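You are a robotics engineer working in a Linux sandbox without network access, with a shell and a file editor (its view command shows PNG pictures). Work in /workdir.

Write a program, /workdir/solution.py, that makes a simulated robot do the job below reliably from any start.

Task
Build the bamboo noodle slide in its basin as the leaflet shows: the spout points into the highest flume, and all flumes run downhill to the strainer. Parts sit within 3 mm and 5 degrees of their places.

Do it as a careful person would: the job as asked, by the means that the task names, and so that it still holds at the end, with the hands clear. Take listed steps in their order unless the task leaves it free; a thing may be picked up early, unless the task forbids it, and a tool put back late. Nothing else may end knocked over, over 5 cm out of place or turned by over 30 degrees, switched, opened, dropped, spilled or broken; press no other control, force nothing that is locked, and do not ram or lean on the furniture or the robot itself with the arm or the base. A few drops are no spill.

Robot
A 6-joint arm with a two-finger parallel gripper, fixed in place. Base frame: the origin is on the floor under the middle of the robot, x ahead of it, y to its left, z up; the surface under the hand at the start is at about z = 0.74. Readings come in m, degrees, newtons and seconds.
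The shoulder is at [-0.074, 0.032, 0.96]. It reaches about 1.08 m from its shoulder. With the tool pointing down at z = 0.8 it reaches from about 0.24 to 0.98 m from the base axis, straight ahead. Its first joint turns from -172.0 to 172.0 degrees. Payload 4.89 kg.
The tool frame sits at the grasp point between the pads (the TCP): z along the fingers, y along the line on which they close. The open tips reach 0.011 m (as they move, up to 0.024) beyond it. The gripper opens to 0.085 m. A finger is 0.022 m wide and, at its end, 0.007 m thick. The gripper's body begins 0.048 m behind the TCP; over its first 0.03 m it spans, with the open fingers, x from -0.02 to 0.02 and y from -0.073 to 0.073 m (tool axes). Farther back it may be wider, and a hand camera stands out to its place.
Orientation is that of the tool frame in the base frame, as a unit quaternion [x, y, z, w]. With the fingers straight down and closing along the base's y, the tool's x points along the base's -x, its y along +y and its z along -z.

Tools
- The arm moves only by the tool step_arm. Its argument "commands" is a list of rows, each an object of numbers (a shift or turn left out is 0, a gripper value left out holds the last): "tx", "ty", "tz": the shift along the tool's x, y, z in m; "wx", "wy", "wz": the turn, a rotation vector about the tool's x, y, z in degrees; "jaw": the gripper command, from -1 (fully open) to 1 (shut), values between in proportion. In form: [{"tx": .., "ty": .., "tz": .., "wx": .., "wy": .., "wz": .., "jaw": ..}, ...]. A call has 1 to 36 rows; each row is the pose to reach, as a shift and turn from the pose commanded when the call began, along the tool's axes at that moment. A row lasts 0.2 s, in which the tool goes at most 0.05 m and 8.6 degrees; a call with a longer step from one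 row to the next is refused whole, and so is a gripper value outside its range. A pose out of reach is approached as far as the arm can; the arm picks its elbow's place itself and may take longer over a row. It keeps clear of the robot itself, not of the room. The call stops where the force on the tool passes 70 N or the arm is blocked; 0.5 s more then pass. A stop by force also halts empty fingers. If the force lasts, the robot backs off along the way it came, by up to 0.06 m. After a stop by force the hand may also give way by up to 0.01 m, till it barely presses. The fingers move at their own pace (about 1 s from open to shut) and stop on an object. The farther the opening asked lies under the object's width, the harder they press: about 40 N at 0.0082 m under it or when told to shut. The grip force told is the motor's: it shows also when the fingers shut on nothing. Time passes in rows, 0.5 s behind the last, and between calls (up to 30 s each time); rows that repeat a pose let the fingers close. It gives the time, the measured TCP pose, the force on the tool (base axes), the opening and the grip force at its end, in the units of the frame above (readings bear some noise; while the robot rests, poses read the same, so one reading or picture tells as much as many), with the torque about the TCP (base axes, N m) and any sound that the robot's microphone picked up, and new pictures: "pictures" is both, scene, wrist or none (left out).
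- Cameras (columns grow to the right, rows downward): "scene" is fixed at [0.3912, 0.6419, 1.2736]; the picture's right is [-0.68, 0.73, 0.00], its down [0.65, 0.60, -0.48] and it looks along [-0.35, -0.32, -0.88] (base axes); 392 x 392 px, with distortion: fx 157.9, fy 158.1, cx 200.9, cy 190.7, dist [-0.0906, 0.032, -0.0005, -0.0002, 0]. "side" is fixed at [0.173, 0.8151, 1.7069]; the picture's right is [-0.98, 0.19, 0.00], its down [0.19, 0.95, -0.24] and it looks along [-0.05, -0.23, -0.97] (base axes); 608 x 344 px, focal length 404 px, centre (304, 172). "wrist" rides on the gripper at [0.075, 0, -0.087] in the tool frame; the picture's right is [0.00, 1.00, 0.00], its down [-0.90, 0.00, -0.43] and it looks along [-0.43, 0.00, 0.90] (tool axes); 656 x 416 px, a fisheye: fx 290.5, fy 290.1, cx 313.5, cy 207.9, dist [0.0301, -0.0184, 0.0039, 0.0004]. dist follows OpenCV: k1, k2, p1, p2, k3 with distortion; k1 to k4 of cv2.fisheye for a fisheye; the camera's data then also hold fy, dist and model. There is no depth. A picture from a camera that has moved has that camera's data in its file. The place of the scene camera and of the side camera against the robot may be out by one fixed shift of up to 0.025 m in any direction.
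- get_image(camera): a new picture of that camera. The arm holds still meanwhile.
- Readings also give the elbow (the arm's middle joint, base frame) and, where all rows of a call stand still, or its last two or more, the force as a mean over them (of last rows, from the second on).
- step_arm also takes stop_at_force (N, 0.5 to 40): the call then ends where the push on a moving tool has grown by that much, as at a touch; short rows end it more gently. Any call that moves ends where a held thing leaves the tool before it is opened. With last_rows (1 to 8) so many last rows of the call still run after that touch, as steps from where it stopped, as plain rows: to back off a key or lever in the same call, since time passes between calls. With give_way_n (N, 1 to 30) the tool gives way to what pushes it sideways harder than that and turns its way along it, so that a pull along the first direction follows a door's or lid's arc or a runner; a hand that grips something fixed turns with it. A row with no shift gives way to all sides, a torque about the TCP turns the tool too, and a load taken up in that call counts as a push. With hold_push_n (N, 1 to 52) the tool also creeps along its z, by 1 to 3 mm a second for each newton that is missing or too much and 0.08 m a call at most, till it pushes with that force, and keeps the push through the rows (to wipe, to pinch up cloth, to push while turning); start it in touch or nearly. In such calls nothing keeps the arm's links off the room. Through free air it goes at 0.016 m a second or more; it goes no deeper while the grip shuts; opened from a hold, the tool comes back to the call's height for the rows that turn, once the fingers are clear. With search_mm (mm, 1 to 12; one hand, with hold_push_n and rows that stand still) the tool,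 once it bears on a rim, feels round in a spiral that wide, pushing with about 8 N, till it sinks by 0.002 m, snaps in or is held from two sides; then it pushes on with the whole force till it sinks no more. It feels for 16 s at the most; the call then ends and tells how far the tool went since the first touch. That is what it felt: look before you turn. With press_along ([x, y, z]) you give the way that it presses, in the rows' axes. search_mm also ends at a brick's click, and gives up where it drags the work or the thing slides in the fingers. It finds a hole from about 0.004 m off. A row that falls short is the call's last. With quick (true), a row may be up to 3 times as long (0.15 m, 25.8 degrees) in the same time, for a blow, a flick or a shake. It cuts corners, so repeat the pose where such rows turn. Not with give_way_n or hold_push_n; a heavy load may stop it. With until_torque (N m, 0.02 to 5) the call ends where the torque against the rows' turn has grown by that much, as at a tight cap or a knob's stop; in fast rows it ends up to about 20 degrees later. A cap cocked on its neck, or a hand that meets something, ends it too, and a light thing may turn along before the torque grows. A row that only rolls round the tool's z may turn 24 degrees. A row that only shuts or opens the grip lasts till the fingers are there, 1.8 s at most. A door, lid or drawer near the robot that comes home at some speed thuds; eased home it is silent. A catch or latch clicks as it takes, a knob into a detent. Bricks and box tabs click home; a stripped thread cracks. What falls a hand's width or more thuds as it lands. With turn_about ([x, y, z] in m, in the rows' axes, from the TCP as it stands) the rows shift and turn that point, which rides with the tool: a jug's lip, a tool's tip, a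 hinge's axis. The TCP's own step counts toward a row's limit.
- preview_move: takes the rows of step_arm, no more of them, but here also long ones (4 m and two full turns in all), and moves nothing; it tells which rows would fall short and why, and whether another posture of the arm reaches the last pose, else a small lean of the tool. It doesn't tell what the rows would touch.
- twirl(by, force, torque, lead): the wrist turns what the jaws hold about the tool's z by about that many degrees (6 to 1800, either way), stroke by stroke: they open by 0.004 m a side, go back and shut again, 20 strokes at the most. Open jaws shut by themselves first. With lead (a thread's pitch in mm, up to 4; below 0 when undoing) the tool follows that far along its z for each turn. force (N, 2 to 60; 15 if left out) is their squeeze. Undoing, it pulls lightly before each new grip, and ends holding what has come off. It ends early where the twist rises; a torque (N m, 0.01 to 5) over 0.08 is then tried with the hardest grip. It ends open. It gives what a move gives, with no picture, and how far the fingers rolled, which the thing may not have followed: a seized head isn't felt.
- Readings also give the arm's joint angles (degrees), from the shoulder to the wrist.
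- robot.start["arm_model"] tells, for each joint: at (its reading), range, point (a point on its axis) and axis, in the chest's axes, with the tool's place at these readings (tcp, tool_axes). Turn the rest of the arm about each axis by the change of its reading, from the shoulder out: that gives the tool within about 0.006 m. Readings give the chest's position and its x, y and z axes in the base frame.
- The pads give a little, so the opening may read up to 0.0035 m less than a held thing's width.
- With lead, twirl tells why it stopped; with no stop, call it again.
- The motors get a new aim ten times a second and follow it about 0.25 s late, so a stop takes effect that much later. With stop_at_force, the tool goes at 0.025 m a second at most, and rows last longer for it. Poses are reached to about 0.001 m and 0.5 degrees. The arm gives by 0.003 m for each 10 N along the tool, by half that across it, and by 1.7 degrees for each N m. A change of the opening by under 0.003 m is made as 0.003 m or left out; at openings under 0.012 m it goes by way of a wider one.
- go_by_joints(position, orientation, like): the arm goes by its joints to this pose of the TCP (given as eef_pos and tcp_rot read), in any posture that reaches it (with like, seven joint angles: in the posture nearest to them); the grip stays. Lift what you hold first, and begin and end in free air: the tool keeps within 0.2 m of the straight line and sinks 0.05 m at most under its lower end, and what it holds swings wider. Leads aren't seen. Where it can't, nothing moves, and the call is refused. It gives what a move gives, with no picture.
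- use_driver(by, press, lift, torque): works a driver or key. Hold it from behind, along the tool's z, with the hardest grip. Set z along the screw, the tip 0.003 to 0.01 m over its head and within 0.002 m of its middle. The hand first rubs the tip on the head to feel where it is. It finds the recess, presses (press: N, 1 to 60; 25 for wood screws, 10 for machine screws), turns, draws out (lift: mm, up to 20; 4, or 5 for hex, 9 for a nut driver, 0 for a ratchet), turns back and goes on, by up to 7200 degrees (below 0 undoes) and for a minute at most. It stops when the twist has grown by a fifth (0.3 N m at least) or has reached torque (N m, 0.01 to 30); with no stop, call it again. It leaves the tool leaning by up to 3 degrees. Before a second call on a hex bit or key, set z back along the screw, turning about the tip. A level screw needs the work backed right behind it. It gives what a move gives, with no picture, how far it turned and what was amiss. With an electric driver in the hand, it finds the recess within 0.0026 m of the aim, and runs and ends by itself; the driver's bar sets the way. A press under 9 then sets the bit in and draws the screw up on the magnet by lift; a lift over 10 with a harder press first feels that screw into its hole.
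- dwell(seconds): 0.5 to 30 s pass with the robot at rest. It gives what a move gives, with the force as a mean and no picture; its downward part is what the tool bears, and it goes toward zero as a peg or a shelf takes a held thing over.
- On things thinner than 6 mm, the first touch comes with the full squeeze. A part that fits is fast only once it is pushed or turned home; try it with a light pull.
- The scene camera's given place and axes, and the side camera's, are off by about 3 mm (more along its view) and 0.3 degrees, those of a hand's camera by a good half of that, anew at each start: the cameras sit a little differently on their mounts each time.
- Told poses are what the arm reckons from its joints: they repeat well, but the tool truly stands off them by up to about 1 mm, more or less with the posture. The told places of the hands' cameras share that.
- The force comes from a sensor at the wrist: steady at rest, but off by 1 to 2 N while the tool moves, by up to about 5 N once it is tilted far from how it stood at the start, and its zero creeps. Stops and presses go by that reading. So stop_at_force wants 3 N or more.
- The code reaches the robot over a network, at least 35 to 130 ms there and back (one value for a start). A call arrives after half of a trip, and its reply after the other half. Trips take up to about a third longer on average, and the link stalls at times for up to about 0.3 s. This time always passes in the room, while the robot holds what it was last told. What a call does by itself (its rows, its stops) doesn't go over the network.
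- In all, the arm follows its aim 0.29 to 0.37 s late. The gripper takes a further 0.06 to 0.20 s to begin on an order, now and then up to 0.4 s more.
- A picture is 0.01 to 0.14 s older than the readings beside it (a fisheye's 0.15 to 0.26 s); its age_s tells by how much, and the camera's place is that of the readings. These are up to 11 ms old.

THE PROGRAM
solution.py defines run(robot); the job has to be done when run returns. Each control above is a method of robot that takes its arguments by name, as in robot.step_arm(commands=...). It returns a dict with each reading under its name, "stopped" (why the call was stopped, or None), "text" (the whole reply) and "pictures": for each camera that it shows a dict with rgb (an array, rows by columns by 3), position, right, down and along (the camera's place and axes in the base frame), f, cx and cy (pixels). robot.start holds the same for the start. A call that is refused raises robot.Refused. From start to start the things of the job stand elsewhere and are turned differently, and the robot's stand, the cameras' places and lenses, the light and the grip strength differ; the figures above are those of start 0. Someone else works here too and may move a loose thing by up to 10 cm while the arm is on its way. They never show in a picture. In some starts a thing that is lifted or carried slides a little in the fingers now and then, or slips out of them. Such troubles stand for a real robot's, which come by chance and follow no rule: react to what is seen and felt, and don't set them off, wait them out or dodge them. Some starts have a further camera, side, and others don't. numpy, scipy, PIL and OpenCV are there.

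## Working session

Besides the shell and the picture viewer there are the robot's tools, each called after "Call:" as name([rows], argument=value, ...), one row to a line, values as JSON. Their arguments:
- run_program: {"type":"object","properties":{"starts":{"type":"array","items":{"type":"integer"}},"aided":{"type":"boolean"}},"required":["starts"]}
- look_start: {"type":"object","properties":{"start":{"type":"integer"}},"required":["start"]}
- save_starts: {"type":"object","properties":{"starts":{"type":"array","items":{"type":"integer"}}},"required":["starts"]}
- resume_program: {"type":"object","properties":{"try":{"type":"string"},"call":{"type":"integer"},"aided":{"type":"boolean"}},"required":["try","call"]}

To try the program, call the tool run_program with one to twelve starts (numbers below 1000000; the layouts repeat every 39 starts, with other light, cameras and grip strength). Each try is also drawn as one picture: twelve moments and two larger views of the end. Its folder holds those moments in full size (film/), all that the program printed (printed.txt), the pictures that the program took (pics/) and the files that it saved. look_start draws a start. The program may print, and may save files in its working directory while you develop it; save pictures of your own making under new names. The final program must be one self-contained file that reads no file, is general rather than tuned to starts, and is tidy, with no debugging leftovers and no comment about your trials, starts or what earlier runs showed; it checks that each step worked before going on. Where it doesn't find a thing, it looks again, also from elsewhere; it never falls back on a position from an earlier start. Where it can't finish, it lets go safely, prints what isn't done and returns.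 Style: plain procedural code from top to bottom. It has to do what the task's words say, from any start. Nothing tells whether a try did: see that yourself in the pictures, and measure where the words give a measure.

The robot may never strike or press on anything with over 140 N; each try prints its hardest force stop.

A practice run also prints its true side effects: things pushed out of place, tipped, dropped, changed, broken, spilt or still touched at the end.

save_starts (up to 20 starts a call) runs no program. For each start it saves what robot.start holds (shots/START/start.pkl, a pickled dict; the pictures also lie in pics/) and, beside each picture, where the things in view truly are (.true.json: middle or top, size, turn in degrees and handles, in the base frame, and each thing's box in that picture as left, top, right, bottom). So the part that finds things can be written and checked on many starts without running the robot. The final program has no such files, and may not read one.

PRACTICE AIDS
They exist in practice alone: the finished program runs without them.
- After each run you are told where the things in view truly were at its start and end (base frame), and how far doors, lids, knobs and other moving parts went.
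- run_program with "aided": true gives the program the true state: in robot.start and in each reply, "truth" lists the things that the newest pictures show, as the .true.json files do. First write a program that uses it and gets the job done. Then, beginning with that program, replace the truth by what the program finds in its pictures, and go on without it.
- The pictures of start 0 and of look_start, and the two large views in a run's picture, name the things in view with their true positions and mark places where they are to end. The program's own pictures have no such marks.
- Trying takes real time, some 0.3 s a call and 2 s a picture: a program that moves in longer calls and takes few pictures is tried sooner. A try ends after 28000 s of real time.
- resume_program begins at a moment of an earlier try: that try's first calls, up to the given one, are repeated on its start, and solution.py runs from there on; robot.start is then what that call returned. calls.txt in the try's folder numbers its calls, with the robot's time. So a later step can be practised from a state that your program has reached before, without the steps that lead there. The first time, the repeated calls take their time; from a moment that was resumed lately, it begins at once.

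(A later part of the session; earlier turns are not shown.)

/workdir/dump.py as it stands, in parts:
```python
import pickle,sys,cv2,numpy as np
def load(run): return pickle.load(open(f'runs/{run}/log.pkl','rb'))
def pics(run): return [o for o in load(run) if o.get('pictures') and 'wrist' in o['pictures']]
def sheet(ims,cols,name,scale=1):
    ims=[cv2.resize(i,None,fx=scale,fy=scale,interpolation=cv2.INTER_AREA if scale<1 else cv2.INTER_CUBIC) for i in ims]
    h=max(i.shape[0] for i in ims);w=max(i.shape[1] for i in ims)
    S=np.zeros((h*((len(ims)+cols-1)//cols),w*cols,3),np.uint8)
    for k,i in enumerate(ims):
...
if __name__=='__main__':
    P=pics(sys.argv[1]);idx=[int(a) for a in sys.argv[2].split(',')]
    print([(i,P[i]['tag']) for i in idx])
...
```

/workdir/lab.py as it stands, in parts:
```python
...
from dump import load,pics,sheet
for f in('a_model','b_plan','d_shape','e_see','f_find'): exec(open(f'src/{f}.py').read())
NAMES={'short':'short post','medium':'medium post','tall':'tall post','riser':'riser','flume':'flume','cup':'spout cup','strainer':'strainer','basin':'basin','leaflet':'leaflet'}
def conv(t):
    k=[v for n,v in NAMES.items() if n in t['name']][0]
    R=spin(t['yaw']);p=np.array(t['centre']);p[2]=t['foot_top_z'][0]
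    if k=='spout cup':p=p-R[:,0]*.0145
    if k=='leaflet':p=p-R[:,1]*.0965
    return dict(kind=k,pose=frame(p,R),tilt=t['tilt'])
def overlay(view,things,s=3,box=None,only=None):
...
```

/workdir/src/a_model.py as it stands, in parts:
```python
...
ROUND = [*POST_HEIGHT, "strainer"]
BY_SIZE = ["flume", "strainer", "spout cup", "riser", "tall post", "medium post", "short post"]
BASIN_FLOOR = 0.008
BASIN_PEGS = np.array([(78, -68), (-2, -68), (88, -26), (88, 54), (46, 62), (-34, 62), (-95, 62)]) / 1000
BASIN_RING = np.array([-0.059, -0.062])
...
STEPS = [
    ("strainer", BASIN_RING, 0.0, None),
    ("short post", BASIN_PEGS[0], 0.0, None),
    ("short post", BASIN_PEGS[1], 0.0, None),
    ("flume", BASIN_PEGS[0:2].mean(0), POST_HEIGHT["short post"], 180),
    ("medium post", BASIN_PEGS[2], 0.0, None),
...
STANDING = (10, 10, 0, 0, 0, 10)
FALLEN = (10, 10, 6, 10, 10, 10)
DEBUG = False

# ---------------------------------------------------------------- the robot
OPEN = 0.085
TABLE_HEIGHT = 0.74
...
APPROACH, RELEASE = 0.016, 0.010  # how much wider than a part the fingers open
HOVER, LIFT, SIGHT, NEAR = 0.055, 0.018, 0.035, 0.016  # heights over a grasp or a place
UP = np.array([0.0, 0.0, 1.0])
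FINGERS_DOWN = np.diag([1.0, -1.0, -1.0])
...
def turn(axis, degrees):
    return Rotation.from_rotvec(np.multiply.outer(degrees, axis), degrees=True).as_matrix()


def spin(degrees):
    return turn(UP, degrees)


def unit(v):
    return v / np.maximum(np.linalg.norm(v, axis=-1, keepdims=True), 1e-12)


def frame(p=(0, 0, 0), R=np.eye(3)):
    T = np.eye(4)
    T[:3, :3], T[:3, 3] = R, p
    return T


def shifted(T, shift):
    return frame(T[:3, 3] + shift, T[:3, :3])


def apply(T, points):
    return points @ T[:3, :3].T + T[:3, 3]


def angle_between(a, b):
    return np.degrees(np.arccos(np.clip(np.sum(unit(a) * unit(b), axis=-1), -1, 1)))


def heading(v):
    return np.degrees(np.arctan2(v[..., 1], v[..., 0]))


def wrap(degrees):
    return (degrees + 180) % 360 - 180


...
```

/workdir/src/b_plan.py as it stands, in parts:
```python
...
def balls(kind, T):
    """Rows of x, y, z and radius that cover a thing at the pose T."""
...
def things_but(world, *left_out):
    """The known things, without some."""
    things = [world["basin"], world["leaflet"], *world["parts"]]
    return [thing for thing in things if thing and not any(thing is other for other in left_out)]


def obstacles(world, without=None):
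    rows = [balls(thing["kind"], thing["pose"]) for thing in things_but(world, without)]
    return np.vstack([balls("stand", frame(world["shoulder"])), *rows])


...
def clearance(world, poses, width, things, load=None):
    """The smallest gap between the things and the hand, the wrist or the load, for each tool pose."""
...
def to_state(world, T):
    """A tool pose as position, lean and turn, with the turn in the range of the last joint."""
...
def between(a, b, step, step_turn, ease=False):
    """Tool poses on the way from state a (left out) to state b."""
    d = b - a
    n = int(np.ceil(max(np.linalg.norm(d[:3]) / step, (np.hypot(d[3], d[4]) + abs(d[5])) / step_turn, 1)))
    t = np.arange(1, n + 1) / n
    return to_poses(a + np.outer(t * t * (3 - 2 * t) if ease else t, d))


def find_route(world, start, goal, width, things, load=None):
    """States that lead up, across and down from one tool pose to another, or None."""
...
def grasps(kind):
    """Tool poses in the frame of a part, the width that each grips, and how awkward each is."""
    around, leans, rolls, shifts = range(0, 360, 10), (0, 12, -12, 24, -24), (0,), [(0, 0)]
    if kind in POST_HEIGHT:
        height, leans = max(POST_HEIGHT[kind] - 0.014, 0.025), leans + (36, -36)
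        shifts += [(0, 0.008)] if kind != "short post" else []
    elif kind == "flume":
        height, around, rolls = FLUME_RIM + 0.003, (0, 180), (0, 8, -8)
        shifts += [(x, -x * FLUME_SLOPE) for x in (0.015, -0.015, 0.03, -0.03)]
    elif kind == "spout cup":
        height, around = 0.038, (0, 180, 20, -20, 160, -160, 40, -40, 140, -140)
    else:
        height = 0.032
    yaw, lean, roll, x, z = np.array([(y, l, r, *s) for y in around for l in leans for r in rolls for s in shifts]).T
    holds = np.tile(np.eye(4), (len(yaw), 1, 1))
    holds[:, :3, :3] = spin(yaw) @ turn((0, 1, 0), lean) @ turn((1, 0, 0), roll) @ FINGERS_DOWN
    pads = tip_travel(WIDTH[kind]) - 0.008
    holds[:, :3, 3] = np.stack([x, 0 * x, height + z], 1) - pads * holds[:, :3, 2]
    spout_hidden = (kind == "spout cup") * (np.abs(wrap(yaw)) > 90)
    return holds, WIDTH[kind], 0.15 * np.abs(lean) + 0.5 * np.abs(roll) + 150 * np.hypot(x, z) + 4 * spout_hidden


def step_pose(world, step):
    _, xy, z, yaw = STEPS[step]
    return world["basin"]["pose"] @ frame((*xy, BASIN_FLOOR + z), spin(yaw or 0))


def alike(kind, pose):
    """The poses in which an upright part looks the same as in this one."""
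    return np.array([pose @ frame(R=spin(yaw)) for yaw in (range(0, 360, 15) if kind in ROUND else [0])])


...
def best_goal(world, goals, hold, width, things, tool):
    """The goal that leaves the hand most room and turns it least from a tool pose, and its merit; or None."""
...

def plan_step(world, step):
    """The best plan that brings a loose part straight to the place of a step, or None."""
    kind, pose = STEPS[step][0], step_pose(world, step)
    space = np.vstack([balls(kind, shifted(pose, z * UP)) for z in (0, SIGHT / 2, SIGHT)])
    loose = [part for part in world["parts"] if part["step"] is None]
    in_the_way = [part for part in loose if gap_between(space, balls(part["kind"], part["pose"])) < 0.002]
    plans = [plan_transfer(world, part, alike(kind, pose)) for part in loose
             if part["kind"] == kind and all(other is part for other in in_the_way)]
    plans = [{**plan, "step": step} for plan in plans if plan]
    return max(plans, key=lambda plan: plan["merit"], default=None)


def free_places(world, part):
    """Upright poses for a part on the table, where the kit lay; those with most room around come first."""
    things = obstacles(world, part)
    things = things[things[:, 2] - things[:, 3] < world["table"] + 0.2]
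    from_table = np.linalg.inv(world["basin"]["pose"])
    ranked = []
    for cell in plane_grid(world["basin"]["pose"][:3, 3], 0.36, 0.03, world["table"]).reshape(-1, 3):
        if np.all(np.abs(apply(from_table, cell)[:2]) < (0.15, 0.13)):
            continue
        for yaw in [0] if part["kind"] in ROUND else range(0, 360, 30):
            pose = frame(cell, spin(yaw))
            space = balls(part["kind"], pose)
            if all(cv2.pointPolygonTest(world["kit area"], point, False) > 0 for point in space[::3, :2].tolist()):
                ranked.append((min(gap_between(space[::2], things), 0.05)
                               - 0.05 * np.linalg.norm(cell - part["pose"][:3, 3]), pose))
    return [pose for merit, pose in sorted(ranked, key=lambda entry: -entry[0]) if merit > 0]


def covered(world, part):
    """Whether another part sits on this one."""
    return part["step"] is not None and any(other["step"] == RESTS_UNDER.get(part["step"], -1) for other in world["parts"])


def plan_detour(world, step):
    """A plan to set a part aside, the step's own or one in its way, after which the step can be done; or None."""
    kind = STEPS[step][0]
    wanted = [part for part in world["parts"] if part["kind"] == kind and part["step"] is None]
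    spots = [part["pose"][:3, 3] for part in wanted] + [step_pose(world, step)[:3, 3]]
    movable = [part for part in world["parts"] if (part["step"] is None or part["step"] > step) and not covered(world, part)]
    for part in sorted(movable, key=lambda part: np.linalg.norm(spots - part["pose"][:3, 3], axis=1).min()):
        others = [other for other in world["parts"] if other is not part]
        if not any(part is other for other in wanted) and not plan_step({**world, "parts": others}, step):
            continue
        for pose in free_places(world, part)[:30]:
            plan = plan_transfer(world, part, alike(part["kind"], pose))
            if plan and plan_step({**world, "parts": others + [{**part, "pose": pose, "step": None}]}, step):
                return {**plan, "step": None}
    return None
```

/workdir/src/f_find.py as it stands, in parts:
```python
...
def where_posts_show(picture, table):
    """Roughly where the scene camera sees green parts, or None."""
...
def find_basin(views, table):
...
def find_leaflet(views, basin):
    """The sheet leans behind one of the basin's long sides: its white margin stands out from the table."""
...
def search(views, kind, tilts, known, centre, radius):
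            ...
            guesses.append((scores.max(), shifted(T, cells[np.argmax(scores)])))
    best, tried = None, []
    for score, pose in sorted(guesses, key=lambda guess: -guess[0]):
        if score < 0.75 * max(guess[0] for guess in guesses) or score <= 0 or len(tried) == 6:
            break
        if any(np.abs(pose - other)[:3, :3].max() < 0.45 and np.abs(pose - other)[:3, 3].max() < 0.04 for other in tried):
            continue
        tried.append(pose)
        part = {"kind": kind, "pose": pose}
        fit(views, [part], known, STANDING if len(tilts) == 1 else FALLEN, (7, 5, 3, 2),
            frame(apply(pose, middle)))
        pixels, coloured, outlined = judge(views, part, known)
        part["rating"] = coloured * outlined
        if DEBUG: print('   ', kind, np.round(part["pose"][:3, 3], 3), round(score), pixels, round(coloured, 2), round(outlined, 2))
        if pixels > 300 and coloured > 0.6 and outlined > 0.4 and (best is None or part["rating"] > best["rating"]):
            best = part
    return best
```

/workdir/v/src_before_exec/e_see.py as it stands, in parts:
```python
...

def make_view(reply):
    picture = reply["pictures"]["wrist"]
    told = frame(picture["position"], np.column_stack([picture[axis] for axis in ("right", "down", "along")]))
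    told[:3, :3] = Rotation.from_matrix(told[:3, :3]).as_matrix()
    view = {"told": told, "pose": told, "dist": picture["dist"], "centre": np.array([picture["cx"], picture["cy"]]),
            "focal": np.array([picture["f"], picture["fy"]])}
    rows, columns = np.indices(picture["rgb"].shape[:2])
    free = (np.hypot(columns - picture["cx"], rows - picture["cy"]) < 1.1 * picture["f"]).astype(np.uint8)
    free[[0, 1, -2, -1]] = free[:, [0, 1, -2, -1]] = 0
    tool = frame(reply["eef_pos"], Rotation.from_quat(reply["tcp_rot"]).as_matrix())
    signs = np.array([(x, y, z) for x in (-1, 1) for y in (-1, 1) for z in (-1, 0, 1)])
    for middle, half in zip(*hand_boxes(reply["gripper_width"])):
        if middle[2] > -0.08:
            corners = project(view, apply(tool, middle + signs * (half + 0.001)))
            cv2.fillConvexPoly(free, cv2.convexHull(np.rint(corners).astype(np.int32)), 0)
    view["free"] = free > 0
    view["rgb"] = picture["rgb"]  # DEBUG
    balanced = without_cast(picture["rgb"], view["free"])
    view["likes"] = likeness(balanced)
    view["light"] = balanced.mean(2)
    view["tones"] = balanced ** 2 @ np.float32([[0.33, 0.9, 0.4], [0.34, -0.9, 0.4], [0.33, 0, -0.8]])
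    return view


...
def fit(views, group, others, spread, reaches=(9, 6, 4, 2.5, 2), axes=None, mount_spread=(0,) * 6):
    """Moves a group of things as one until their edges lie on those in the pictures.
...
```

```bash
cd /workdir && python - <<'E'
s=open('src/b_plan.py').read()
def rep(a,b):
    global s
    assert a in s,a
    s=s.replace(a,b)
rep('(0, 180), (0, 8, -8)','(0, 180), (0, 8, -8, 16, -16)')
rep('''    plans = [{**plan, "step": step} for plan in plans if plan]
    return max(plans, key=lambda plan: plan["merit"], default=None)
''','''    plans = [{**plan, "step": step} for plan in plans if plan]
    urgency = 200 if kind == "flume" else 20  # what lies next to the basin gets hemmed in as the slide grows
    return max(plans, key=lambda plan: plan["merit"] - urgency * off_basin(world, plan["part"]["pose"]), default=None)
''')
rep('''def plan_step(''','''def off_basin(world, pose):
    """How far outside the basin's walls a pose lies."""
    return np.max(np.abs(np.linalg.inv(world["basin"]["pose"]) @ pose)[:2, 3] - BASIN_SIZE / 2)


def plan_step(''')
rep('''    from_table = np.linalg.inv(world["basin"]["pose"])
''','')
rep('''        if np.all(np.abs(apply(from_table, cell)[:2]) < (0.15, 0.13)):
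''','''        if off_basin(world, frame(cell)) < 0.025:
''')
rep('''    movable = [part for part in world["parts"] if (part["step"] is None or part["step"] > step) and not covered(world, part)]
    for part in sorted(movable, key=lambda part: np.linalg.norm(spots - part["pose"][:3, 3], axis=1).min()):
''','''    movable = [part for part in world["parts"] if not covered(world, part)]
    movable.sort(key=lambda part: (part["step"] is not None, np.linalg.norm(spots - part["pose"][:3, 3], axis=1).min()))
    for part in movable:
''')
open('src/b_plan.py','w').write(s)
s=open('src/a_model.py').read()
rep('BASIN_FLOOR = 0.008\n','BASIN_SIZE = np.array([0.256, 0.211])\nBASIN_FLOOR = 0.008\n')
open('src/a_model.py','w').write(s)
E
cat > src/c_move.py <<'E'


# ---------------------------------------------------------------- moving
class Setback(Exception):
    """Things are not as they were thought to be."""


def tool_pose(reply):
    return frame(reply["eef_pos"], Rotation.from_quat(reply["tcp_rot"]).as_matrix())


def take_in(world, reply):
    world["tool"], world["opening"] = tool_pose(reply), reply["gripper_width"]
    if world["held"]:
        world["held"]["pose"] = world["tool"] @ world["in hand"]
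        if world["opening"] < world["grip"] - min(0.008, 0.6 * world["grip"]):
            lost, world["held"] = world["held"], None
            world["parts"] = [part for part in world["parts"] if part is not lost]
            raise Setback(f"the {lost['kind']} slipped out of the fingers")


def send(robot, world, poses, opening=None, **options):
    """Runs through tool poses, one a row.  True where nothing stopped the arm."""
    for first in range(0, len(poses), 20):
        rows = []
        for T in np.linalg.inv(world["tool"]) @ np.array(poses[first:first + 20]):
            values = np.r_[T[:3, 3], Rotation.from_matrix(T[:3, :3]).as_rotvec(degrees=True)]
            rows.append(dict(zip(("tx", "ty", "tz", "wx", "wy", "wz"), values.tolist())))
            if opening is not None:
                rows[-1]["jaw"] = float(np.clip(1 - 2 * opening / OPEN, -1, 1))
        reply = robot.step_arm(commands=rows, **options)
        take_in(world, reply)
        if reply["stopped"] or "stopped in row" in reply["text"] or "out of reach" in reply["text"]:
            return False
    return True


def glide(robot, world, goal):
    """A straight, eased move."""
    poses = between(to_state(world, world["tool"]), to_state(world, goal), 0.015, 5, ease=True)
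    if not send(robot, world, [*poses, goal]):
        raise Setback("the arm was stopped")


def feel_down(robot, world, depth, force):
    """Lowers the hand slowly.  True where it came to bear on something."""
    steps = np.linspace(0, depth, int(depth / 0.0025) + 2)[1:]
    return not send(robot, world, [shifted(world["tool"], -z * UP) for z in steps], stop_at_force=force)


def rise(robot, world, height):
    glide(robot, world, shifted(world["tool"], height * UP))


def travel(robot, world, goal, opening=None):
    """Goes to a tool pose by a way that keeps the hand and its load clear.  False where there is none."""
    held = world["held"]
    load = balls(held["kind"], world["in hand"]) if held else None
    route = find_route(world, world["tool"], goal, max(world["opening"], opening or 0), obstacles(world, held), load)
    if route is None:
        return False
    poses = [T for a, b in zip(route, route[1:]) for T in between(a, b, 0.022 if held else 0.031, 5, ease=True)]
    if not send(robot, world, [*poses, goal], opening):
        raise Setback("the arm was stopped")
    return True


def set_opening(robot, world, opening):
    send(robot, world, [world["tool"]], opening)
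E
python - <<'E'
s=open('/workdir/src/e_see.py').read()
def rep(a,b):
    global s
    assert a in s,a
    s=s.replace(a,b)
rep('def make_view(reply):','def make_view(reply, mount=np.eye(4)):')
rep('"pose": told, "dist"','"pose": told @ mount, "dist"')
rep('''    tool = frame(reply["eef_pos"], Rotation.from_quat(reply["tcp_rot"]).as_matrix())
''','')
rep('apply(tool, middle','apply(tool_pose(reply), middle')
rep('''    view["rgb"] = picture["rgb"]  # DEBUG
''','')
open('/workdir/src/e_see.py','w').write(s)
s=open('/workdir/src/f_find.py').read()
i=s.index('        if DEBUG');j=s.index('\n',i)
s=s[:i]+s[j+1:]
rep('part = {"kind": kind, "pose": pose}','part = {"kind": kind, "pose": pose, "step": None}')
open('/workdir/src/f_find.py','w').write(s)
s=open('/workdir/src/a_model.py').read()
rep('DEBUG = False\n','')
open('/workdir/src/a_model.py','w').write(s)
s=open('/workdir/lab.py').read()
rep("'b_plan','d_shape'","'b_plan','c_move','d_shape'")
rep("NAMES=","_mv=make_view\ndef make_view(o,m=np.eye(4)):\n    v=_mv(o,m);v['rgb']=o['pictures']['wrist']['rgb'];return v\nNAMES=")
rep("tilt=t['tilt'])","tilt=t['tilt'],step=None)")
open('/workdir/lab.py','w').write(s)
E
OMP_NUM_THREADS=1 python t_plan.py 5 27 14 3 16 23 33; cat runs/008_start14/dbg.txt | sed -n 12,24p | cut -c1-330; ls runs/008_start14/pics | head -4; cat runs/008_start14/pics/$(ls runs/008_start14/pics | grep json | head -1)
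```

```text
5 17 17 17 14 14 17 16 14 17 16 17 16 5s
27 17 17 15/12 17 13 17 15 14 17 8/16 17 17 6s
14 17 17 13/12 16 13/12 14/12 16 14 17 16 17 16 4s
3 17 14/24 9/24 16 14 17 17 14 17 12/8 17 16 5s
16 15/12 17 12/24 15 14 17 17 14 17 12/8 17 16 5s
23 17 17 16 16 14 16 11 14 16 16 17 16 5s
33 15/12 16/12 14/12 16 14 17 16 14 17 12/8 17 17 5s
  9 28.1 grip [0.5119, 0.5604, 0.7735] F [0.4, 0.3, -0.5] w 0.0548 39.8 
 10 29.4 lift [0.5119, 0.5602, 0.7885] F [0.0, 0.4, -1.2] w 0.0548 39.3 
 11 33.9 carry strainer [0.5327, 0.262, 0.8015] F [-0.1, 0.6, -0.5] w 0.0548 39.2 
   INHAND [ 0.3  0.2 -1.4] tilt 0
 12 36.7 insert [0.5331, 0.2636, 0.786] F [-0.9, 0.4, -0.9] w 0.0548 38.2 ["stopped in row 11: the force on the tool changed by as much as was asked; the commanded pose now lies on the row's line, as far along as the tool got"]
   d [0.1 1.1 4.9]
 13 38.6 press [0.533, 0.2648, 0.7837] F [-5.4, 5.0, 19.3] w 0.0544 37.6 
   d [-0.   2.3  2.6]
 14 40.5 release [0.5329, 0.2648, 0.7836] F [-0.8, 0.1, -0.6] w 0.0662 0.1 
 15 42.2 after strainer [0.5329, 0.2628, 0.8352] F [-0.6, 0.6, -0.1] w 0.0662 0.1 
   MOVED strainer [0.533 0.262 0.748] [ 1.   2.5 -2. ] tilt 6
STEP 1 short post [0.0124 0.0081] 0
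 16 46.6 pre short post [0.2499, 0.2892, 0.8307] F [-0.2, 0.0, 0.2] w 0.0425 0.0 
000_scene.json
000_scene.png
000_side.json
000_side.png
{"position": [0.4001, 0.6375, 1.4345], "right": [-1.0, -0.0082, 0.0], "down": [-0.0071, 0.8659, -0.5002], "along": [0.0041, -0.5001, -0.8659], "f": 191.4, "cx": 200.9, "cy": 190.7, "fy": 191.7, "dist": [-0.0906, 0.032, -0.0005, -0.0002, 0], "model": "radial", "age_s": 0.08}
```

```bash
cd /workdir && cat > src/g_job.py <<'E'


# ---------------------------------------------------------------- looking
def look(robot, world):
    reply = robot.get_image(camera="wrist")
    take_in(world, reply)
    return make_view(reply, world["mount"])


def look_from(robot, world, site, stands):
    """Pictures from some stands, given as x, y, z and the hand's turn in a frame; or from as near them as can be."""
    views = []
    for x, y, z, yaw in stands:
        for share, more in [(share, more) for share in (1, 0.75, 0.5, 0) for more in (0, 25, -25)]:
            goal = site @ frame((x * share, y * share, z), spin(yaw + more - 90) @ FINGERS_DOWN)
            if clearance(world, goal[None], OPEN, obstacles(world))[0] > 0.02 and travel(robot, world, goal, OPEN):
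                views.append(look(robot, world))
                break
    return views


def work_site(world):
    """The basin's frame, turned so that y points to the leaflet."""
    pose = world["basin"]["pose"]
    behind = world["leaflet"] and pose[:3, 1] @ world["leaflet"]["pose"][:3, 1] < 0
    return pose @ frame(R=spin(180 if behind else 0))


def on_table(world, part):
    return part["pose"][2, 2] > 0.999 and abs(part["pose"][2, 3] - world["table"]) < 0.003


def refit(world, views, part, spread, reaches=(7, 5, 3, 2), axes=None):
    """Fits a part anew near where it is thought to be.  False, and no change, where it doesn't show there."""
    trial, others = dict(part), things_but(world, part)
    spread = (*spread[:5], 0 if part["kind"] in ROUND else spread[5])
    fit(views, [trial], others, spread, reaches, part["pose"] if axes is None else axes)
    pixels, coloured, outlined = judge(views, trial, others)
    shows = pixels > 100 and coloured > 0.55 and outlined > 0.35
    if shows:
        part["pose"] = trial["pose"]
    return shows


def refit_loose(world, views, part):
    return refit(world, views, part, STANDING if on_table(world, part) else FALLEN)


def refit_slide(world, views, spread=(1.5, 1.5, 0, 0, 0, 0.5), reaches=(3, 2, 2), mount_spread=(0,) * 6):
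    """Fits the basin and all that is built in it as one, and the camera's mount if that is given a spread."""
    group = [world["basin"]] + [part for part in world["parts"] if part["step"] is not None]
    world["mount"] = world["mount"] @ fit(views, group, things_but(world, *group), spread, reaches, None, mount_spread)[0]
    return judge(views, world["basin"], things_but(world, world["basin"]))


def check_the_rest(world, view):
    """A part that is gone from its place may stand anywhere, also in the arm's way."""
    for part in world["parts"]:
        if part is not world["held"]:
            pixels, coloured, _ = judge([view], part, things_but(world, part))
            if pixels > 500 and coloured < 0.3:
                raise Setback(f"the {part['kind']} is gone from its place")


def is_seated(world, part, step):
    off = np.linalg.inv(step_pose(world, step)) @ part["pose"]
    turned = 0 if part["kind"] in ROUND else abs(heading(off[:3, 0]))
    return np.linalg.norm(off[:3, 3]) < 0.0027 and angle_between(off[:3, 2], UP) < 3 and turned < 3.5


def book_in(world, part, step):
    """Counts a part as built in if it sits at the place of a step."""
    part["step"] = step if is_seated(world, part, step) else None
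    if part["step"] is not None:
        part["pose"] = step_pose(world, step)
    return part["step"] is not None


def open_steps(world):
    return [step for step in range(len(STEPS)) if all(part["step"] != step for part in world["parts"])]


def missing(world):
    return [kind for kind in BY_SIZE for _ in range(sum(step[0] == kind for step in STEPS)
                                                    - sum(part["kind"] == kind for part in world["parts"]))]


def locate_basin(robot, world):
    """Looks down from high up, first where the scene camera sees the kit, until the basin shows."""
    views = [look(robot, world)]
    if world["tool"][2, 3] < world["table"] + HIGH:
        rise(robot, world, world["table"] + HIGH - world["tool"][2, 3])
    spots = [world["tool"][:3, 3]]
    hint = where_posts_show(robot.start["pictures"]["scene"], world["table"])
    if hint is not None:
        spots = [hint, (hint + spots[0]) / 2] + spots
    yaw = heading(world["tool"][:3, 0]) + 90
    for spot in spots:
        for more in (0, 90, -90, 180):
            world["basin"] = find_basin(views, world["table"])
            if world["basin"]:
                return
            views = look_from(robot, world, frame((*spot[:2], world["table"])), [(0, 0, HIGH, yaw + more)])
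    world["basin"] = find_basin(views, world["table"])


def locate_leaflet(robot, world):
    site = world["basin"]["pose"]
    if (heading(site[:3, 0]) - heading(world["tool"][:3, 0])) % 360 > 180:
        site = site @ frame(R=spin(180))
    for yaws in ((0, 180), (90, -90), (30, 150)):
        views = look_from(robot, world, site, [(0, 0, HIGH, yaw) for yaw in yaws])
        refit_slide(world, views, (8, 8, 0, 0, 0, 3), (6, 4, 3, 2), MOUNT)
        world["leaflet"] = find_leaflet(views, world["basin"]) if views else None
        if world["leaflet"]:
            return


def find_missing(world, views):
    """Searches the pictures for the parts that are not accounted for: at their steps, standing, or fallen."""
    centre = world["basin"]["pose"][:3, 3]
    for kind in missing(world):
        part = search(views, kind, [(0, 0, 0)], things_but(world), centre, 0.45)
        if part:
            world["parts"].append(part)


def survey(robot, world):
    """Looks the table over, checks what is known and finds what is missing.  Returns the pictures."""
    views = look_from(robot, world, work_site(world), OVERVIEW)
    refit_slide(world, views, (3, 3, 0, 0, 0, 1), (5, 3, 2))
    gone = []
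    for part in world["parts"]:
        if part["step"] is None:
            shows = refit_loose(world, views, part)
        else:
            shows = refit(world, views, part, SEATED) and book_in(world, part, part["step"]) is not None
        if not shows:
            gone.append(part)
    world["parts"] = [part for part in world["parts"] if not any(part is other for other in gone)]
    find_missing(world, views)
    for stands in SECOND_LOOKS:
        if missing(world):
            more = look_from(robot, world, work_site(world), stands)
            find_missing(world, more)
            views += more
    return views


def calibrate(robot, world, views):
    """Seen from close by with the hand turned three ways, the basin tells how the camera sits on its mount."""
    views = views + look_from(robot, world, work_site(world), CLOSE_LOOKS)
    refit_slide(world, views, (5, 5, 0, 0, 0, 2), (5, 3, 2, 2), MOUNT)
    for part in world["parts"]:
        refit_loose(world, views, part)
    footprints = [balls(thing["kind"], thing["pose"])[:, :2] for thing in things_but(world, world["leaflet"])]
    world["kit area"] = cv2.convexHull(np.vstack(footprints).astype(np.float32))


# ---------------------------------------------------------------- taking and setting down
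def take(robot, world, plan):
    """Grips the part of a plan and lifts it.  False where it stands elsewhere, so that a new plan is needed."""
    part, hold = plan["part"], plan["hold"]
    planned = part["pose"]
    if not travel(robot, world, shifted(planned @ hold, HOVER * UP), plan["width"] + APPROACH):
        raise Setback(f"there is no way to the {part['kind']}")
    view = look(robot, world)
    if not refit_loose(world, [view], part):
        raise Setback(f"the {part['kind']} is not where it was")
    check_the_rest(world, view)
    if np.abs(balls(part["kind"], part["pose"]) - balls(part["kind"], planned)).max() > 0.005:
        return False
    pick = part["pose"] @ hold
    glide(robot, world, shifted(pick, HOVER * UP))
    touched = feel_down(robot, world, HOVER, 5)
    if not touched and refit_loose(world, [look(robot, world)], part):
        if np.linalg.norm((part["pose"] @ hold - world["tool"])[:3, 3]) < 0.004:
            in_hand = np.linalg.inv(world["tool"]) @ part["pose"]
            set_opening(robot, world, 0)
            if abs(world["opening"] - plan["width"]) < 0.003:
                world.update({"held": part, "in hand": in_hand, "grip": world["opening"]})
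                part["step"] = None
                rise(robot, world, LIFT)
                return True
            set_opening(robot, world, plan["width"] + APPROACH)
    rise(robot, world, HOVER)
    raise Setback(f"the fingers did not get round the {part['kind']}")


def measure(robot, world):
    """Finds how the held part sits in the fingers, and where the basin is, in one picture."""
    part, view = world["held"], look(robot, world)
    closing, axis = world["tool"][:3, 1], part["pose"][:3, 2]
    axis = unit(axis - closing * (axis @ closing))
    axes = frame(world["tool"][:3, 3], np.column_stack([np.cross(closing, axis), closing, axis]))
    spread = (3, 1, 3, 0.5, 4, 1 if part["kind"] == "flume" else 8)
    if refit(world, [view], part, spread, (12, 8, 5, 3, 2), axes):
        world["in hand"] = np.linalg.inv(world["tool"]) @ part["pose"]
    refit_slide(world, [view])


def over(world, goal, height):
    """The tool pose that has the held part straight over a goal, which is given in the basin's frame."""
    return shifted(world["basin"]["pose"] @ goal @ np.linalg.inv(world["in hand"]), height * UP)


def carry(robot, world, goals):
    """Brings the held part over one of the goals, and returns that one in the basin's frame; or None."""
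    goals = np.linalg.inv(world["basin"]["pose"]) @ goals
    for tries in range(4):
        best = best_goal(world, world["basin"]["pose"] @ goals, np.linalg.inv(world["in hand"]), world["grip"],
                         obstacles(world, world["held"]), world["tool"])
        if best is None:
            return None
        goal = np.linalg.inv(world["basin"]["pose"]) @ best[0]
        off = np.linalg.inv(over(world, goal, SIGHT)) @ world["tool"]
        if tries and np.linalg.norm(off[:3, 3]) < 0.006 and np.trace(off[:3, :3]) > 2.997:
            return goal
        if not travel(robot, world, over(world, goal, SIGHT)):
            return None
        measure(robot, world)
    return None


def seat(robot, world, goal):
    """Lowers the held part onto its goal and presses it home.  Where it lands on a peg's top, it tries beside."""
    for nudge in NUDGES:
        glide(robot, world, over(world, goal, NEAR))
        measure(robot, world)
        glide(robot, world, shifted(over(world, goal, NEAR), nudge))
        if feel_down(robot, world, NEAR + 0.008, 8):
            feel_down(robot, world, 0.015, 12)
        if abs((world["tool"] - over(world, goal, 0))[2, 3]) < 0.0025:
            return True
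        rise(robot, world, max((over(world, goal, NEAR) - world["tool"])[2, 3], 0.005))
    return False


def let_go(robot, world):
    world["held"] = None
    set_opening(robot, world, world["grip"] + RELEASE)
    rise(robot, world, HOVER)


def put_back(robot, world, origin):
    """Sets the held part down where it came from or on a free place; failing that, lowers it where it is."""
    part = world["held"]
    for goals in [origin[None]] + [alike(part["kind"], pose) for pose in free_places(world, part)[:8]]:
        goal = carry(robot, world, goals)
        if goal is not None:
            glide(robot, world, over(world, goal, SIGHT))
            break
    feel_down(robot, world, world["tool"][2, 3] - world["table"], 5)
    let_go(robot, world)


def transfer(robot, world, plan):
    """Carries out a plan, and checks in a picture that the part ends where it should."""
    part, step = plan["part"], plan["step"]
    if not take(robot, world, plan):
        return
    world["origin"] = shifted(part["pose"], -LIFT * UP)
    goal = carry(robot, world, plan["goals"])
    if goal is None or not seat(robot, world, goal):
        raise Setback(f"the {part['kind']} could not be set in its place")
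    let_go(robot, world)
    part["pose"] = world["basin"]["pose"] @ goal
    view = look(robot, world)
    refit_slide(world, [view])
    if not refit(world, [view], part, STANDING if step is None else SEATED):
        raise Setback(f"the {part['kind']} did not stay where it was put")
    if step is not None and not book_in(world, part, step):
        part["step"] = step
        raise Setback(f"the {part['kind']} may not sit right")
    check_the_rest(world, view)


# ---------------------------------------------------------------- the job
def build(robot, world):
    """Does the first open step, over and over.  After a setback and at the end it looks everything over."""
    setbacks = 0
    for _ in range(3 * len(STEPS)):
        try:
            if not open_steps(world):
                survey(robot, world)
                if not open_steps(world):
                    return
            step = open_steps(world)[0]
            plan = plan_step(world, step) or plan_detour(world, step)
            if plan is None:
                raise Setback(f"no {STEPS[step][0]} can be brought to its place")
            transfer(robot, world, plan)
        except Setback as setback:
            print(f"Setback: {setback}.")
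            setbacks += 1
            if world["held"]:
                put_back(robot, world, world["origin"])
            if setbacks > 8:
                return
            survey(robot, world)


def run(robot):
    start = robot.start
    world = {"table": TABLE_HEIGHT, "shoulder": np.add(start["chest position"], start["arm_model"]["point"][0]),
             "mount": np.eye(4), "basin": None, "leaflet": None, "parts": [], "held": None}
    take_in(world, start)
    locate_basin(robot, world)
    if world["basin"] is None:
        print("Not done: the basin was not found, so nothing is built.")
        return
    locate_leaflet(robot, world)
    calibrate(robot, world, survey(robot, world))
    build(robot, world)
    look_from(robot, world, work_site(world), [(0, -0.1, HIGH, 0)])
    for step in open_steps(world):
        print(f"Not done: step {step + 1}, the {STEPS[step][0]}.")
E
python - <<'E'
s=open('/workdir/src/a_model.py').read()
def rep(a,b):
    global s
    assert a in s,a
    s=s.replace(a,b)
rep('''FALLEN = (10, 10, 6, 10, 10, 10)
''','''FALLEN = (10, 10, 6, 10, 10, 10)
SEATED = (1, 1, 4, 2, 2, 4)
MOUNT = (2, 2, 2, 0.2, 0.2, 0.2)
''')
rep('''UP = np.array''','''HIGH = 0.33
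NUDGES = np.array([(0, 0, 0), (0, 0, 0), (2, 0, 0), (-2, 0, 0), (0, 2, 0), (0, -2, 0)]) / 1000

# Stands for pictures: along the basin, toward the leaflet, over the table, and the hand's turn.
OVERVIEW = [(0.17, 0.04, HIGH, 0), (0.17, -0.12, HIGH, 0), (0, -0.10, HIGH, 0), (-0.17, -0.12, HIGH, 0),
            (-0.17, 0.04, HIGH, 0)]
SECOND_LOOKS = [[(x, y, 0.26, yaw) for x, y, yaw in ((-0.22, 0.05, 45), (-0.22, -0.18, 0), (0, -0.22, 0),
                                                     (0.22, -0.18, 0), (0.22, 0.05, -45), (0, 0, 0))],
                [(x, y, HIGH, yaw) for x, y, yaw in ((0.15, 0, -90), (0.15, -0.2, -90), (0, -0.1, -90),
                                                     (0, -0.1, 90), (-0.15, -0.2, 90), (-0.15, 0, 90))]]
CLOSE_LOOKS = [(0, 0, 0.17, yaw) for yaw in (-70, 0, 90)]
UP = np.array''')
open('/workdir/src/a_model.py','w').write(s)
E
cat > src/z_dbg.py <<'E'


# ================================================================ DEBUG
import pickle as _pk, time as _tm, traceback as _tb, sys as _sys, copy as _cp
_OUT=[];_LOG=[];_W=[None];_TR=[None];_print=print
def _d(*a): _OUT.append(' '.join(map(str,a)))
def print(*a): _d('PRINT',*a);_print('[%d]'%len(_LOG),*a)
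def _mv(T): return np.round(np.r_[T[:3,3]*1000,Rotation.from_matrix(T[:3,:3]).as_rotvec(degrees=True)],1).tolist()
_NAMES={'short':'short post','medium':'medium post','tall':'tall post','riser':'riser','flume':'flume','cup':'spout cup','strainer':'strainer','basin':'basin','leaflet':'leaflet'}
def _conv(t):
    k=([v for n,v in _NAMES.items() if n in t['name']]+[t['name']])[0]
    R=spin(t['yaw']);p=np.array(t['centre']);p[2]=t['foot_top_z'][0]
    if k=='spout cup':p=p-R[:,0]*.0145
    if k=='leaflet':p=p-R[:,1]*.0965
    return dict(kind=k,pose=frame(p,R),tilt=t['tilt'])
def _err(t):
    C=[u for u in (_TR[0] or []) if u['kind']==t['kind']]
    if not C:return ''
    c=min(C,key=lambda u:np.linalg.norm((u['pose']-t['pose'])[:3,3]))
    return 'err %s %s tilt %s/%.1f'%(np.round((t['pose']-c['pose'])[:3,3]*1000,1).tolist(),'' if t['kind'] in ROUND else round(float(wrap(heading(t['pose'][:3,0])-heading(c['pose'][:3,0]))),1),c['tilt'],angle_between(t['pose'][:3,2],UP))
_STD=('time_s','eef_pos','tcp_rot','ft_force','ft_torque','gripper_width','grip_force','joint angles','elbow','chest position','chest axes','mean force',"joints allow a turn about the tool's z of")
_take_in=take_in
def take_in(world,o):
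    _W[0]=world
    tag='<'.join([f.name for f in _tb.extract_stack() if f.name in _TAGS][::-1][:3])
    e={k:v for k,v in o.items() if k!='pictures'};e['tag']=tag
    if o.get('pictures'):
        e['pictures']={c:{**p,'rgb':cv2.imencode('.png',np.ascontiguousarray(p['rgb']),[cv2.IMWRITE_PNG_COMPRESSION,1])[1]} for c,p in o['pictures'].items()}
        e['world']=_cp.deepcopy(world)
        if o.get('truth'):_TR[0]=[_conv(t) for t in o['truth']]
    _LOG.append(e)
    extra=[l[:70] for l in o['text'].split('\n') if l.split(':')[0] not in _STD and 'picture' not in l]
    _d('%3d %.1f'%(len(_LOG)-1,o['time_s']),tag,o['eef_pos'],'F',o['ft_force'],'w',o['gripper_width'],extra or '',o['stopped'] or '')
    _take_in(world,o)
_TAGS={'look','look_from','glide','feel_down','rise','travel','set_opening','take','measure','carry','seat','let_go','put_back','transfer','survey','calibrate','locate_basin','locate_leaflet'}
_J=[None];_judge=judge
def judge(*a):
    _J[0]=_judge(*a);return _J[0]
_refit=refit
def refit(world,views,part,*a,**k):
    p=part['pose'];r=_refit(world,views,part,*a,**k)
    _d('      refit',part['kind'],r,'%d %.2f %.2f'%_J[0],'d',_mv(np.linalg.inv(p)@part['pose']),_err(part));return r
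_refit_slide=refit_slide
def refit_slide(world,views,*a,**k):
    p=world['basin']['pose'];r=_refit_slide(world,views,*a,**k)
    _d('      slide','%d %.2f %.2f'%r,np.array(_mv(np.linalg.inv(p)@world['basin']['pose']))[[0,1,5]].tolist(),_err(world['basin']),('mount',_mv(world['mount'])) if len(a)>2 else '');return r
_search=search
def search(views,kind,*a,**k):
    t=_tm.process_time();r=_search(views,kind,*a,**k)
    _d('      search',kind,'%.1fs'%(_tm.process_time()-t),(np.round(r['pose'][:3,3],3).tolist(),round(float(r['rating']),2),_err(r)) if r else None);return r
_transfer=transfer
def transfer(robot,world,plan):
    _d('STEP',plan['step'],plan['part']['kind'],'merit %.1f'%plan['merit'],'lean',round(angle_between(-(plan['part']['pose']@plan['hold'])[:3,2],UP)),round(angle_between(-(plan['goal']@plan['hold'])[:3,2],UP)))
    if plan['step'] is None:_print('[%d] aside'%len(_LOG),plan['part']['kind'])
    return _transfer(robot,world,plan)
_feel_down=feel_down
def feel_down(robot,world,*a):
    r=_feel_down(robot,world,*a)
    f=_sys._getframe(1)
    if f.f_code.co_name=='seat':_d('      depth',np.round((world['tool']-over(world,f.f_locals['goal'],0))[:3,3]*1000,1).tolist(),'nudge',f.f_locals['nudge']*1000)
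    return r
_run=run
def run(robot):
    try:_run(robot)
    except BaseException:
        _d(_tb.format_exc());raise
    finally:
        _d('cpu %.0f'%_tm.process_time())
        _pk.dump(_LOG,open('log.pkl','wb'));open('dbg.txt','w').write('\n'.join(_OUT)+'\n')
E
cat > build.sh <<'E'
cd /workdir
cat src/a_model.py src/b_plan.py src/c_move.py src/d_shape.py src/e_see.py src/f_find.py src/g_job.py > solution.py
[ "$1" = final ] || cat src/z_dbg.py >> solution.py
python -c "import solution"
E
python - <<'E'
s=open('/workdir/dump.py').read()
s=s.replace("def load(run): return pickle.load(open(f'runs/{run}/log.pkl','rb'))","""def load(run):
    L=pickle.load(open(f'runs/{run}/log.pkl','rb'))
    for o in L:
        for p in (o.get('pictures') or {}).values():
            if p['rgb'].ndim<3:p['rgb']=cv2.imdecode(p['rgb'],1)
    return L""")
s=s.replace("P=pics(sys.argv[1])","P=load(sys.argv[1])")
open('/workdir/dump.py','w').write(s)
E
sh build.sh && wc -l solution.py
```

```text
1329 solution.py
```

Call:
run_program(starts=[0,14], aided=true)

```text
start 0: the program crashed; ended at 0 s after 1 calls; force stops 0; side effects: none; picture: runs/009_start0/film.png
truly, at the start (base frame, m): somen slide basin middle [0.252, 0.562, 0.75], turned -90.0 degrees; short bamboo post middle [0.14, 0.401, 0.759], turned 100.0 degrees; short bamboo post middle [0.139, 0.319, 0.759], turned 142.0 degrees; bamboo flume middle [0.063, 0.545, 0.765], turned -91.0 degrees; medium bamboo post middle [0.254, 0.328, 0.78], turned 179.0 degrees; medium bamboo post middle [0.308, 0.357, 0.78], turned 116.0 degrees; bamboo flume middle [0.286, 0.749, 0.765], turned -1.0 degrees; tall bamboo post middle [0.223, 0.398, 0.801], turned -73.0 degrees; tall bamboo post middle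 [0.202, 0.31, 0.801], turned -63.0 degrees; bamboo flume middle [0.275, 0.813, 0.765], turned 4.0 degrees; bamboo riser middle [0.353, 0.279, 0.829], turned -66.0 degrees; spout cup middle [0.058, 0.673, 0.763], turned -150.0 degrees; noodle strainer middle [0.143, 0.787, 0.757], turned -26.0 degrees; slide leaflet middle [0.48, 0.556, 0.873], turned -88.0 degrees
truly, at the end (base frame, m): somen slide basin middle [0.252, 0.562, 0.75], turned -90.0 degrees; short bamboo post middle [0.14, 0.401, 0.759], turned 100.0 degrees; short bamboo post middle [0.139, 0.319, 0.759], turned 142.0 degrees; bamboo flume middle [0.063, 0.545, 0.765], turned -91.0 degrees; medium bamboo post middle [0.254, 0.328, 0.78], turned 179.0 degrees; medium bamboo post middle [0.308, 0.357, 0.78], turned 116.0 degrees; bamboo flume middle [0.286, 0.749, 0.765], turned -1.0 degrees; tall bamboo post middle [0.223, 0.398, 0.801], turned -73.0 degrees; tall bamboo post middle [0.202, 0.31, 0.801], turned -63.0 degrees; bamboo flume middle [0.275, 0.813, 0.765], turned 4.0 degrees; bamboo riser middle [0.353, 0.279, 0.829], turned -66.0 degrees; spout cup middle [0.058, 0.673, 0.763], turned -150.0 degrees; noodle strainer middle [0.143, 0.787, 0.757], turned -26.0 degrees; slide leaflet middle [0.48, 0.556, 0.873], turned -88.0 degrees
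Traceback (most recent call last):
  File "solution.py", line 1324, in run
    try:_run(robot)
        ~~~~^^^^^^^
  File "solution.py", line 1251, in run
    locate_basin(robot, world)
    ~~~~~~~~~~~~^^^^^^^^^^^^^^
  File "solution.py", line 1033, in locate_basin
    views = [look(robot, world)]
             ~~~~^^^^^^^^^^^^^^
  File "solution.py", line 949, in look
    take_in(world, reply)
    ~~~~~~~^^^^^^^^^^^^^^
  File "solution.py", line 1293, in take_in
    _d('%3d %.1f'%(len(_LOG)-1,o['time_s']),tag,o['eef_pos'],'F',o['ft_force'],'w',o['gripper_width'],extra or '',o['stopped'] or '')
                               ~^^^^^^^^^^
KeyError: 'time_s'

start 14: the program crashed; ended at 0 s after 1 calls; force stops 0; side effects: none; picture: runs/009_start14/film.png
truly, at the start (base frame, m): somen slide basin middle [0.533, 0.351, 0.75], turned 44.0 degrees; short bamboo post middle [0.25, 0.289, 0.759], turned 139.0 degrees; short bamboo post middle [0.352, 0.232, 0.759], turned 46.0 degrees; bamboo flume middle [0.335, 0.395, 0.765], turned -136.0 degrees; medium bamboo post middle [0.397, 0.206, 0.78], turned 14.0 degrees; medium bamboo post middle [0.382, 0.153, 0.78], turned -40.0 degrees; bamboo flume middle [0.685, 0.444, 0.765], turned -47.0 degrees; tall bamboo post middle [0.452, 0.176, 0.801], turned -125.0 degrees; tall bamboo post middle [0.334, 0.292, 0.801], turned -112.0 degrees; bamboo flume middle [0.725, 0.518, 0.765], turned 134.0 degrees; bamboo riser middle [0.358, 0.099, 0.829], turned -143.0 degrees; spout cup middle [0.434, 0.503, 0.763], turned -140.0 degrees; noodle strainer middle [0.512, 0.56, 0.757], turned -32.0 degrees
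truly, at the end (base frame, m): somen slide basin middle [0.533, 0.351, 0.75], turned 44.0 degrees; short bamboo post middle [0.25, 0.289, 0.759], turned 139.0 degrees; short bamboo post middle [0.352, 0.232, 0.759], turned 46.0 degrees; bamboo flume middle [0.335, 0.395, 0.765], turned -136.0 degrees; medium bamboo post middle [0.397, 0.206, 0.78], turned 14.0 degrees; medium bamboo post middle [0.382, 0.153, 0.78], turned -40.0 degrees; bamboo flume middle [0.685, 0.444, 0.765], turned -47.0 degrees; tall bamboo post middle [0.452, 0.176, 0.801], turned -125.0 degrees; tall bamboo post middle [0.334, 0.292, 0.801], turned -112.0 degrees; bamboo flume middle [0.725, 0.518, 0.765], turned 134.0 degrees; bamboo riser middle [0.358, 0.099, 0.829], turned -143.0 degrees; spout cup middle [0.434, 0.503, 0.763], turned -140.0 degrees; noodle strainer middle [0.512, 0.56, 0.757], turned -32.0 degrees
Traceback (most recent call last):
  File "solution.py", line 1324, in run
    try:_run(robot)
        ~~~~^^^^^^^
  File "solution.py", line 1251, in run
    locate_basin(robot, world)
    ~~~~~~~~~~~~^^^^^^^^^^^^^^
  File "solution.py", line 1033, in locate_basin
    views = [look(robot, world)]
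             ~~~~^^^^^^^^^^^^^^
  File "solution.py", line 949, in look
    take_in(world, reply)
    ~~~~~~~^^^^^^^^^^^^^^
  File "solution.py", line 1293, in take_in
    _d('%3d %.1f'%(len(_LOG)-1,o['time_s']),tag,o['eef_pos'],'F',o['ft_force'],'w',o['gripper_width'],extra or '',o['stopped'] or '')
                               ~^^^^^^^^^^
KeyError: 'time_s'
```

```bash
cd /workdir && sed -i 's/reply = robot.get_image(camera="wrist")/reply = robot.step_arm(commands=[{"tx": 0.0}], pictures="wrist")/' src/g_job.py && sh build.sh
```

```text
(no output)
```

Call:
run_program(starts=[14], aided=true)

```text
start 14: the program ran to its end; ended at 1190 s after 595 calls; force stops 0; side effects: none; picture: runs/010_start14/film.png
truly, at the start (base frame, m): somen slide basin middle [0.533, 0.351, 0.75], turned 44.0 degrees; short bamboo post middle [0.25, 0.289, 0.759], turned 139.0 degrees; short bamboo post middle [0.352, 0.232, 0.759], turned 46.0 degrees; bamboo flume middle [0.335, 0.395, 0.765], turned -136.0 degrees; medium bamboo post middle [0.397, 0.206, 0.78], turned 14.0 degrees; medium bamboo post middle [0.382, 0.153, 0.78], turned -40.0 degrees; bamboo flume middle [0.685, 0.444, 0.765], turned -47.0 degrees; tall bamboo post middle [0.452, 0.176, 0.801], turned -125.0 degrees; tall bamboo post middle [0.334, 0.292, 0.801], turned -112.0 degrees; bamboo flume middle [0.725, 0.518, 0.765], turned 134.0 degrees; bamboo riser middle [0.358, 0.099, 0.829], turned -143.0 degrees; spout cup middle [0.434, 0.503, 0.763], turned -140.0 degrees; noodle strainer middle [0.512, 0.56, 0.757], turned -32.0 degrees
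truly, at the end (base frame, m): somen slide basin middle [0.533, 0.351, 0.75], turned 44.0 degrees; short bamboo post middle [0.636, 0.356, 0.767], turned 122.0 degrees; short bamboo post middle [0.579, 0.301, 0.767], turned 119.0 degrees; bamboo flume middle [0.586, 0.423, 0.843], turned -46.0 degrees; medium bamboo post middle [0.614, 0.394, 0.788], turned 42.0 degrees; medium bamboo post middle [0.559, 0.451, 0.788], turned -9.0 degrees; bamboo flume middle [0.607, 0.329, 0.801], turned -136.0 degrees; tall bamboo post middle [0.524, 0.428, 0.809], turned -95.0 degrees; tall bamboo post middle [0.465, 0.372, 0.809], turned -117.0 degrees; bamboo flume middle [0.494, 0.4, 0.885], turned 44.0 degrees; bamboo riser middle [0.421, 0.329, 0.837], turned -104.0 degrees; spout cup middle [0.429, 0.342, 0.939], turned 62.0 degrees; noodle strainer middle [0.534, 0.265, 0.765], turned -63.0 degrees; slide leaflet middle [0.696, 0.16, 0.873], turned -135.0 degrees
[314] Setback: no short post can be brought to its place.
[349] Setback: no short post can be brought to its place.
[384] Setback: no short post can be brought to its place.
[419] Setback: no short post can be brought to its place.
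[454] Setback: no short post can be brought to its place.
[489] Setback: no short post can be brought to its place.
[524] Setback: no short post can be brought to its place.
[559] Setback: no short post can be brought to its place.
[594] Setback: no short post can be brought to its place.
[596] Not done: step 2, the short post.
```

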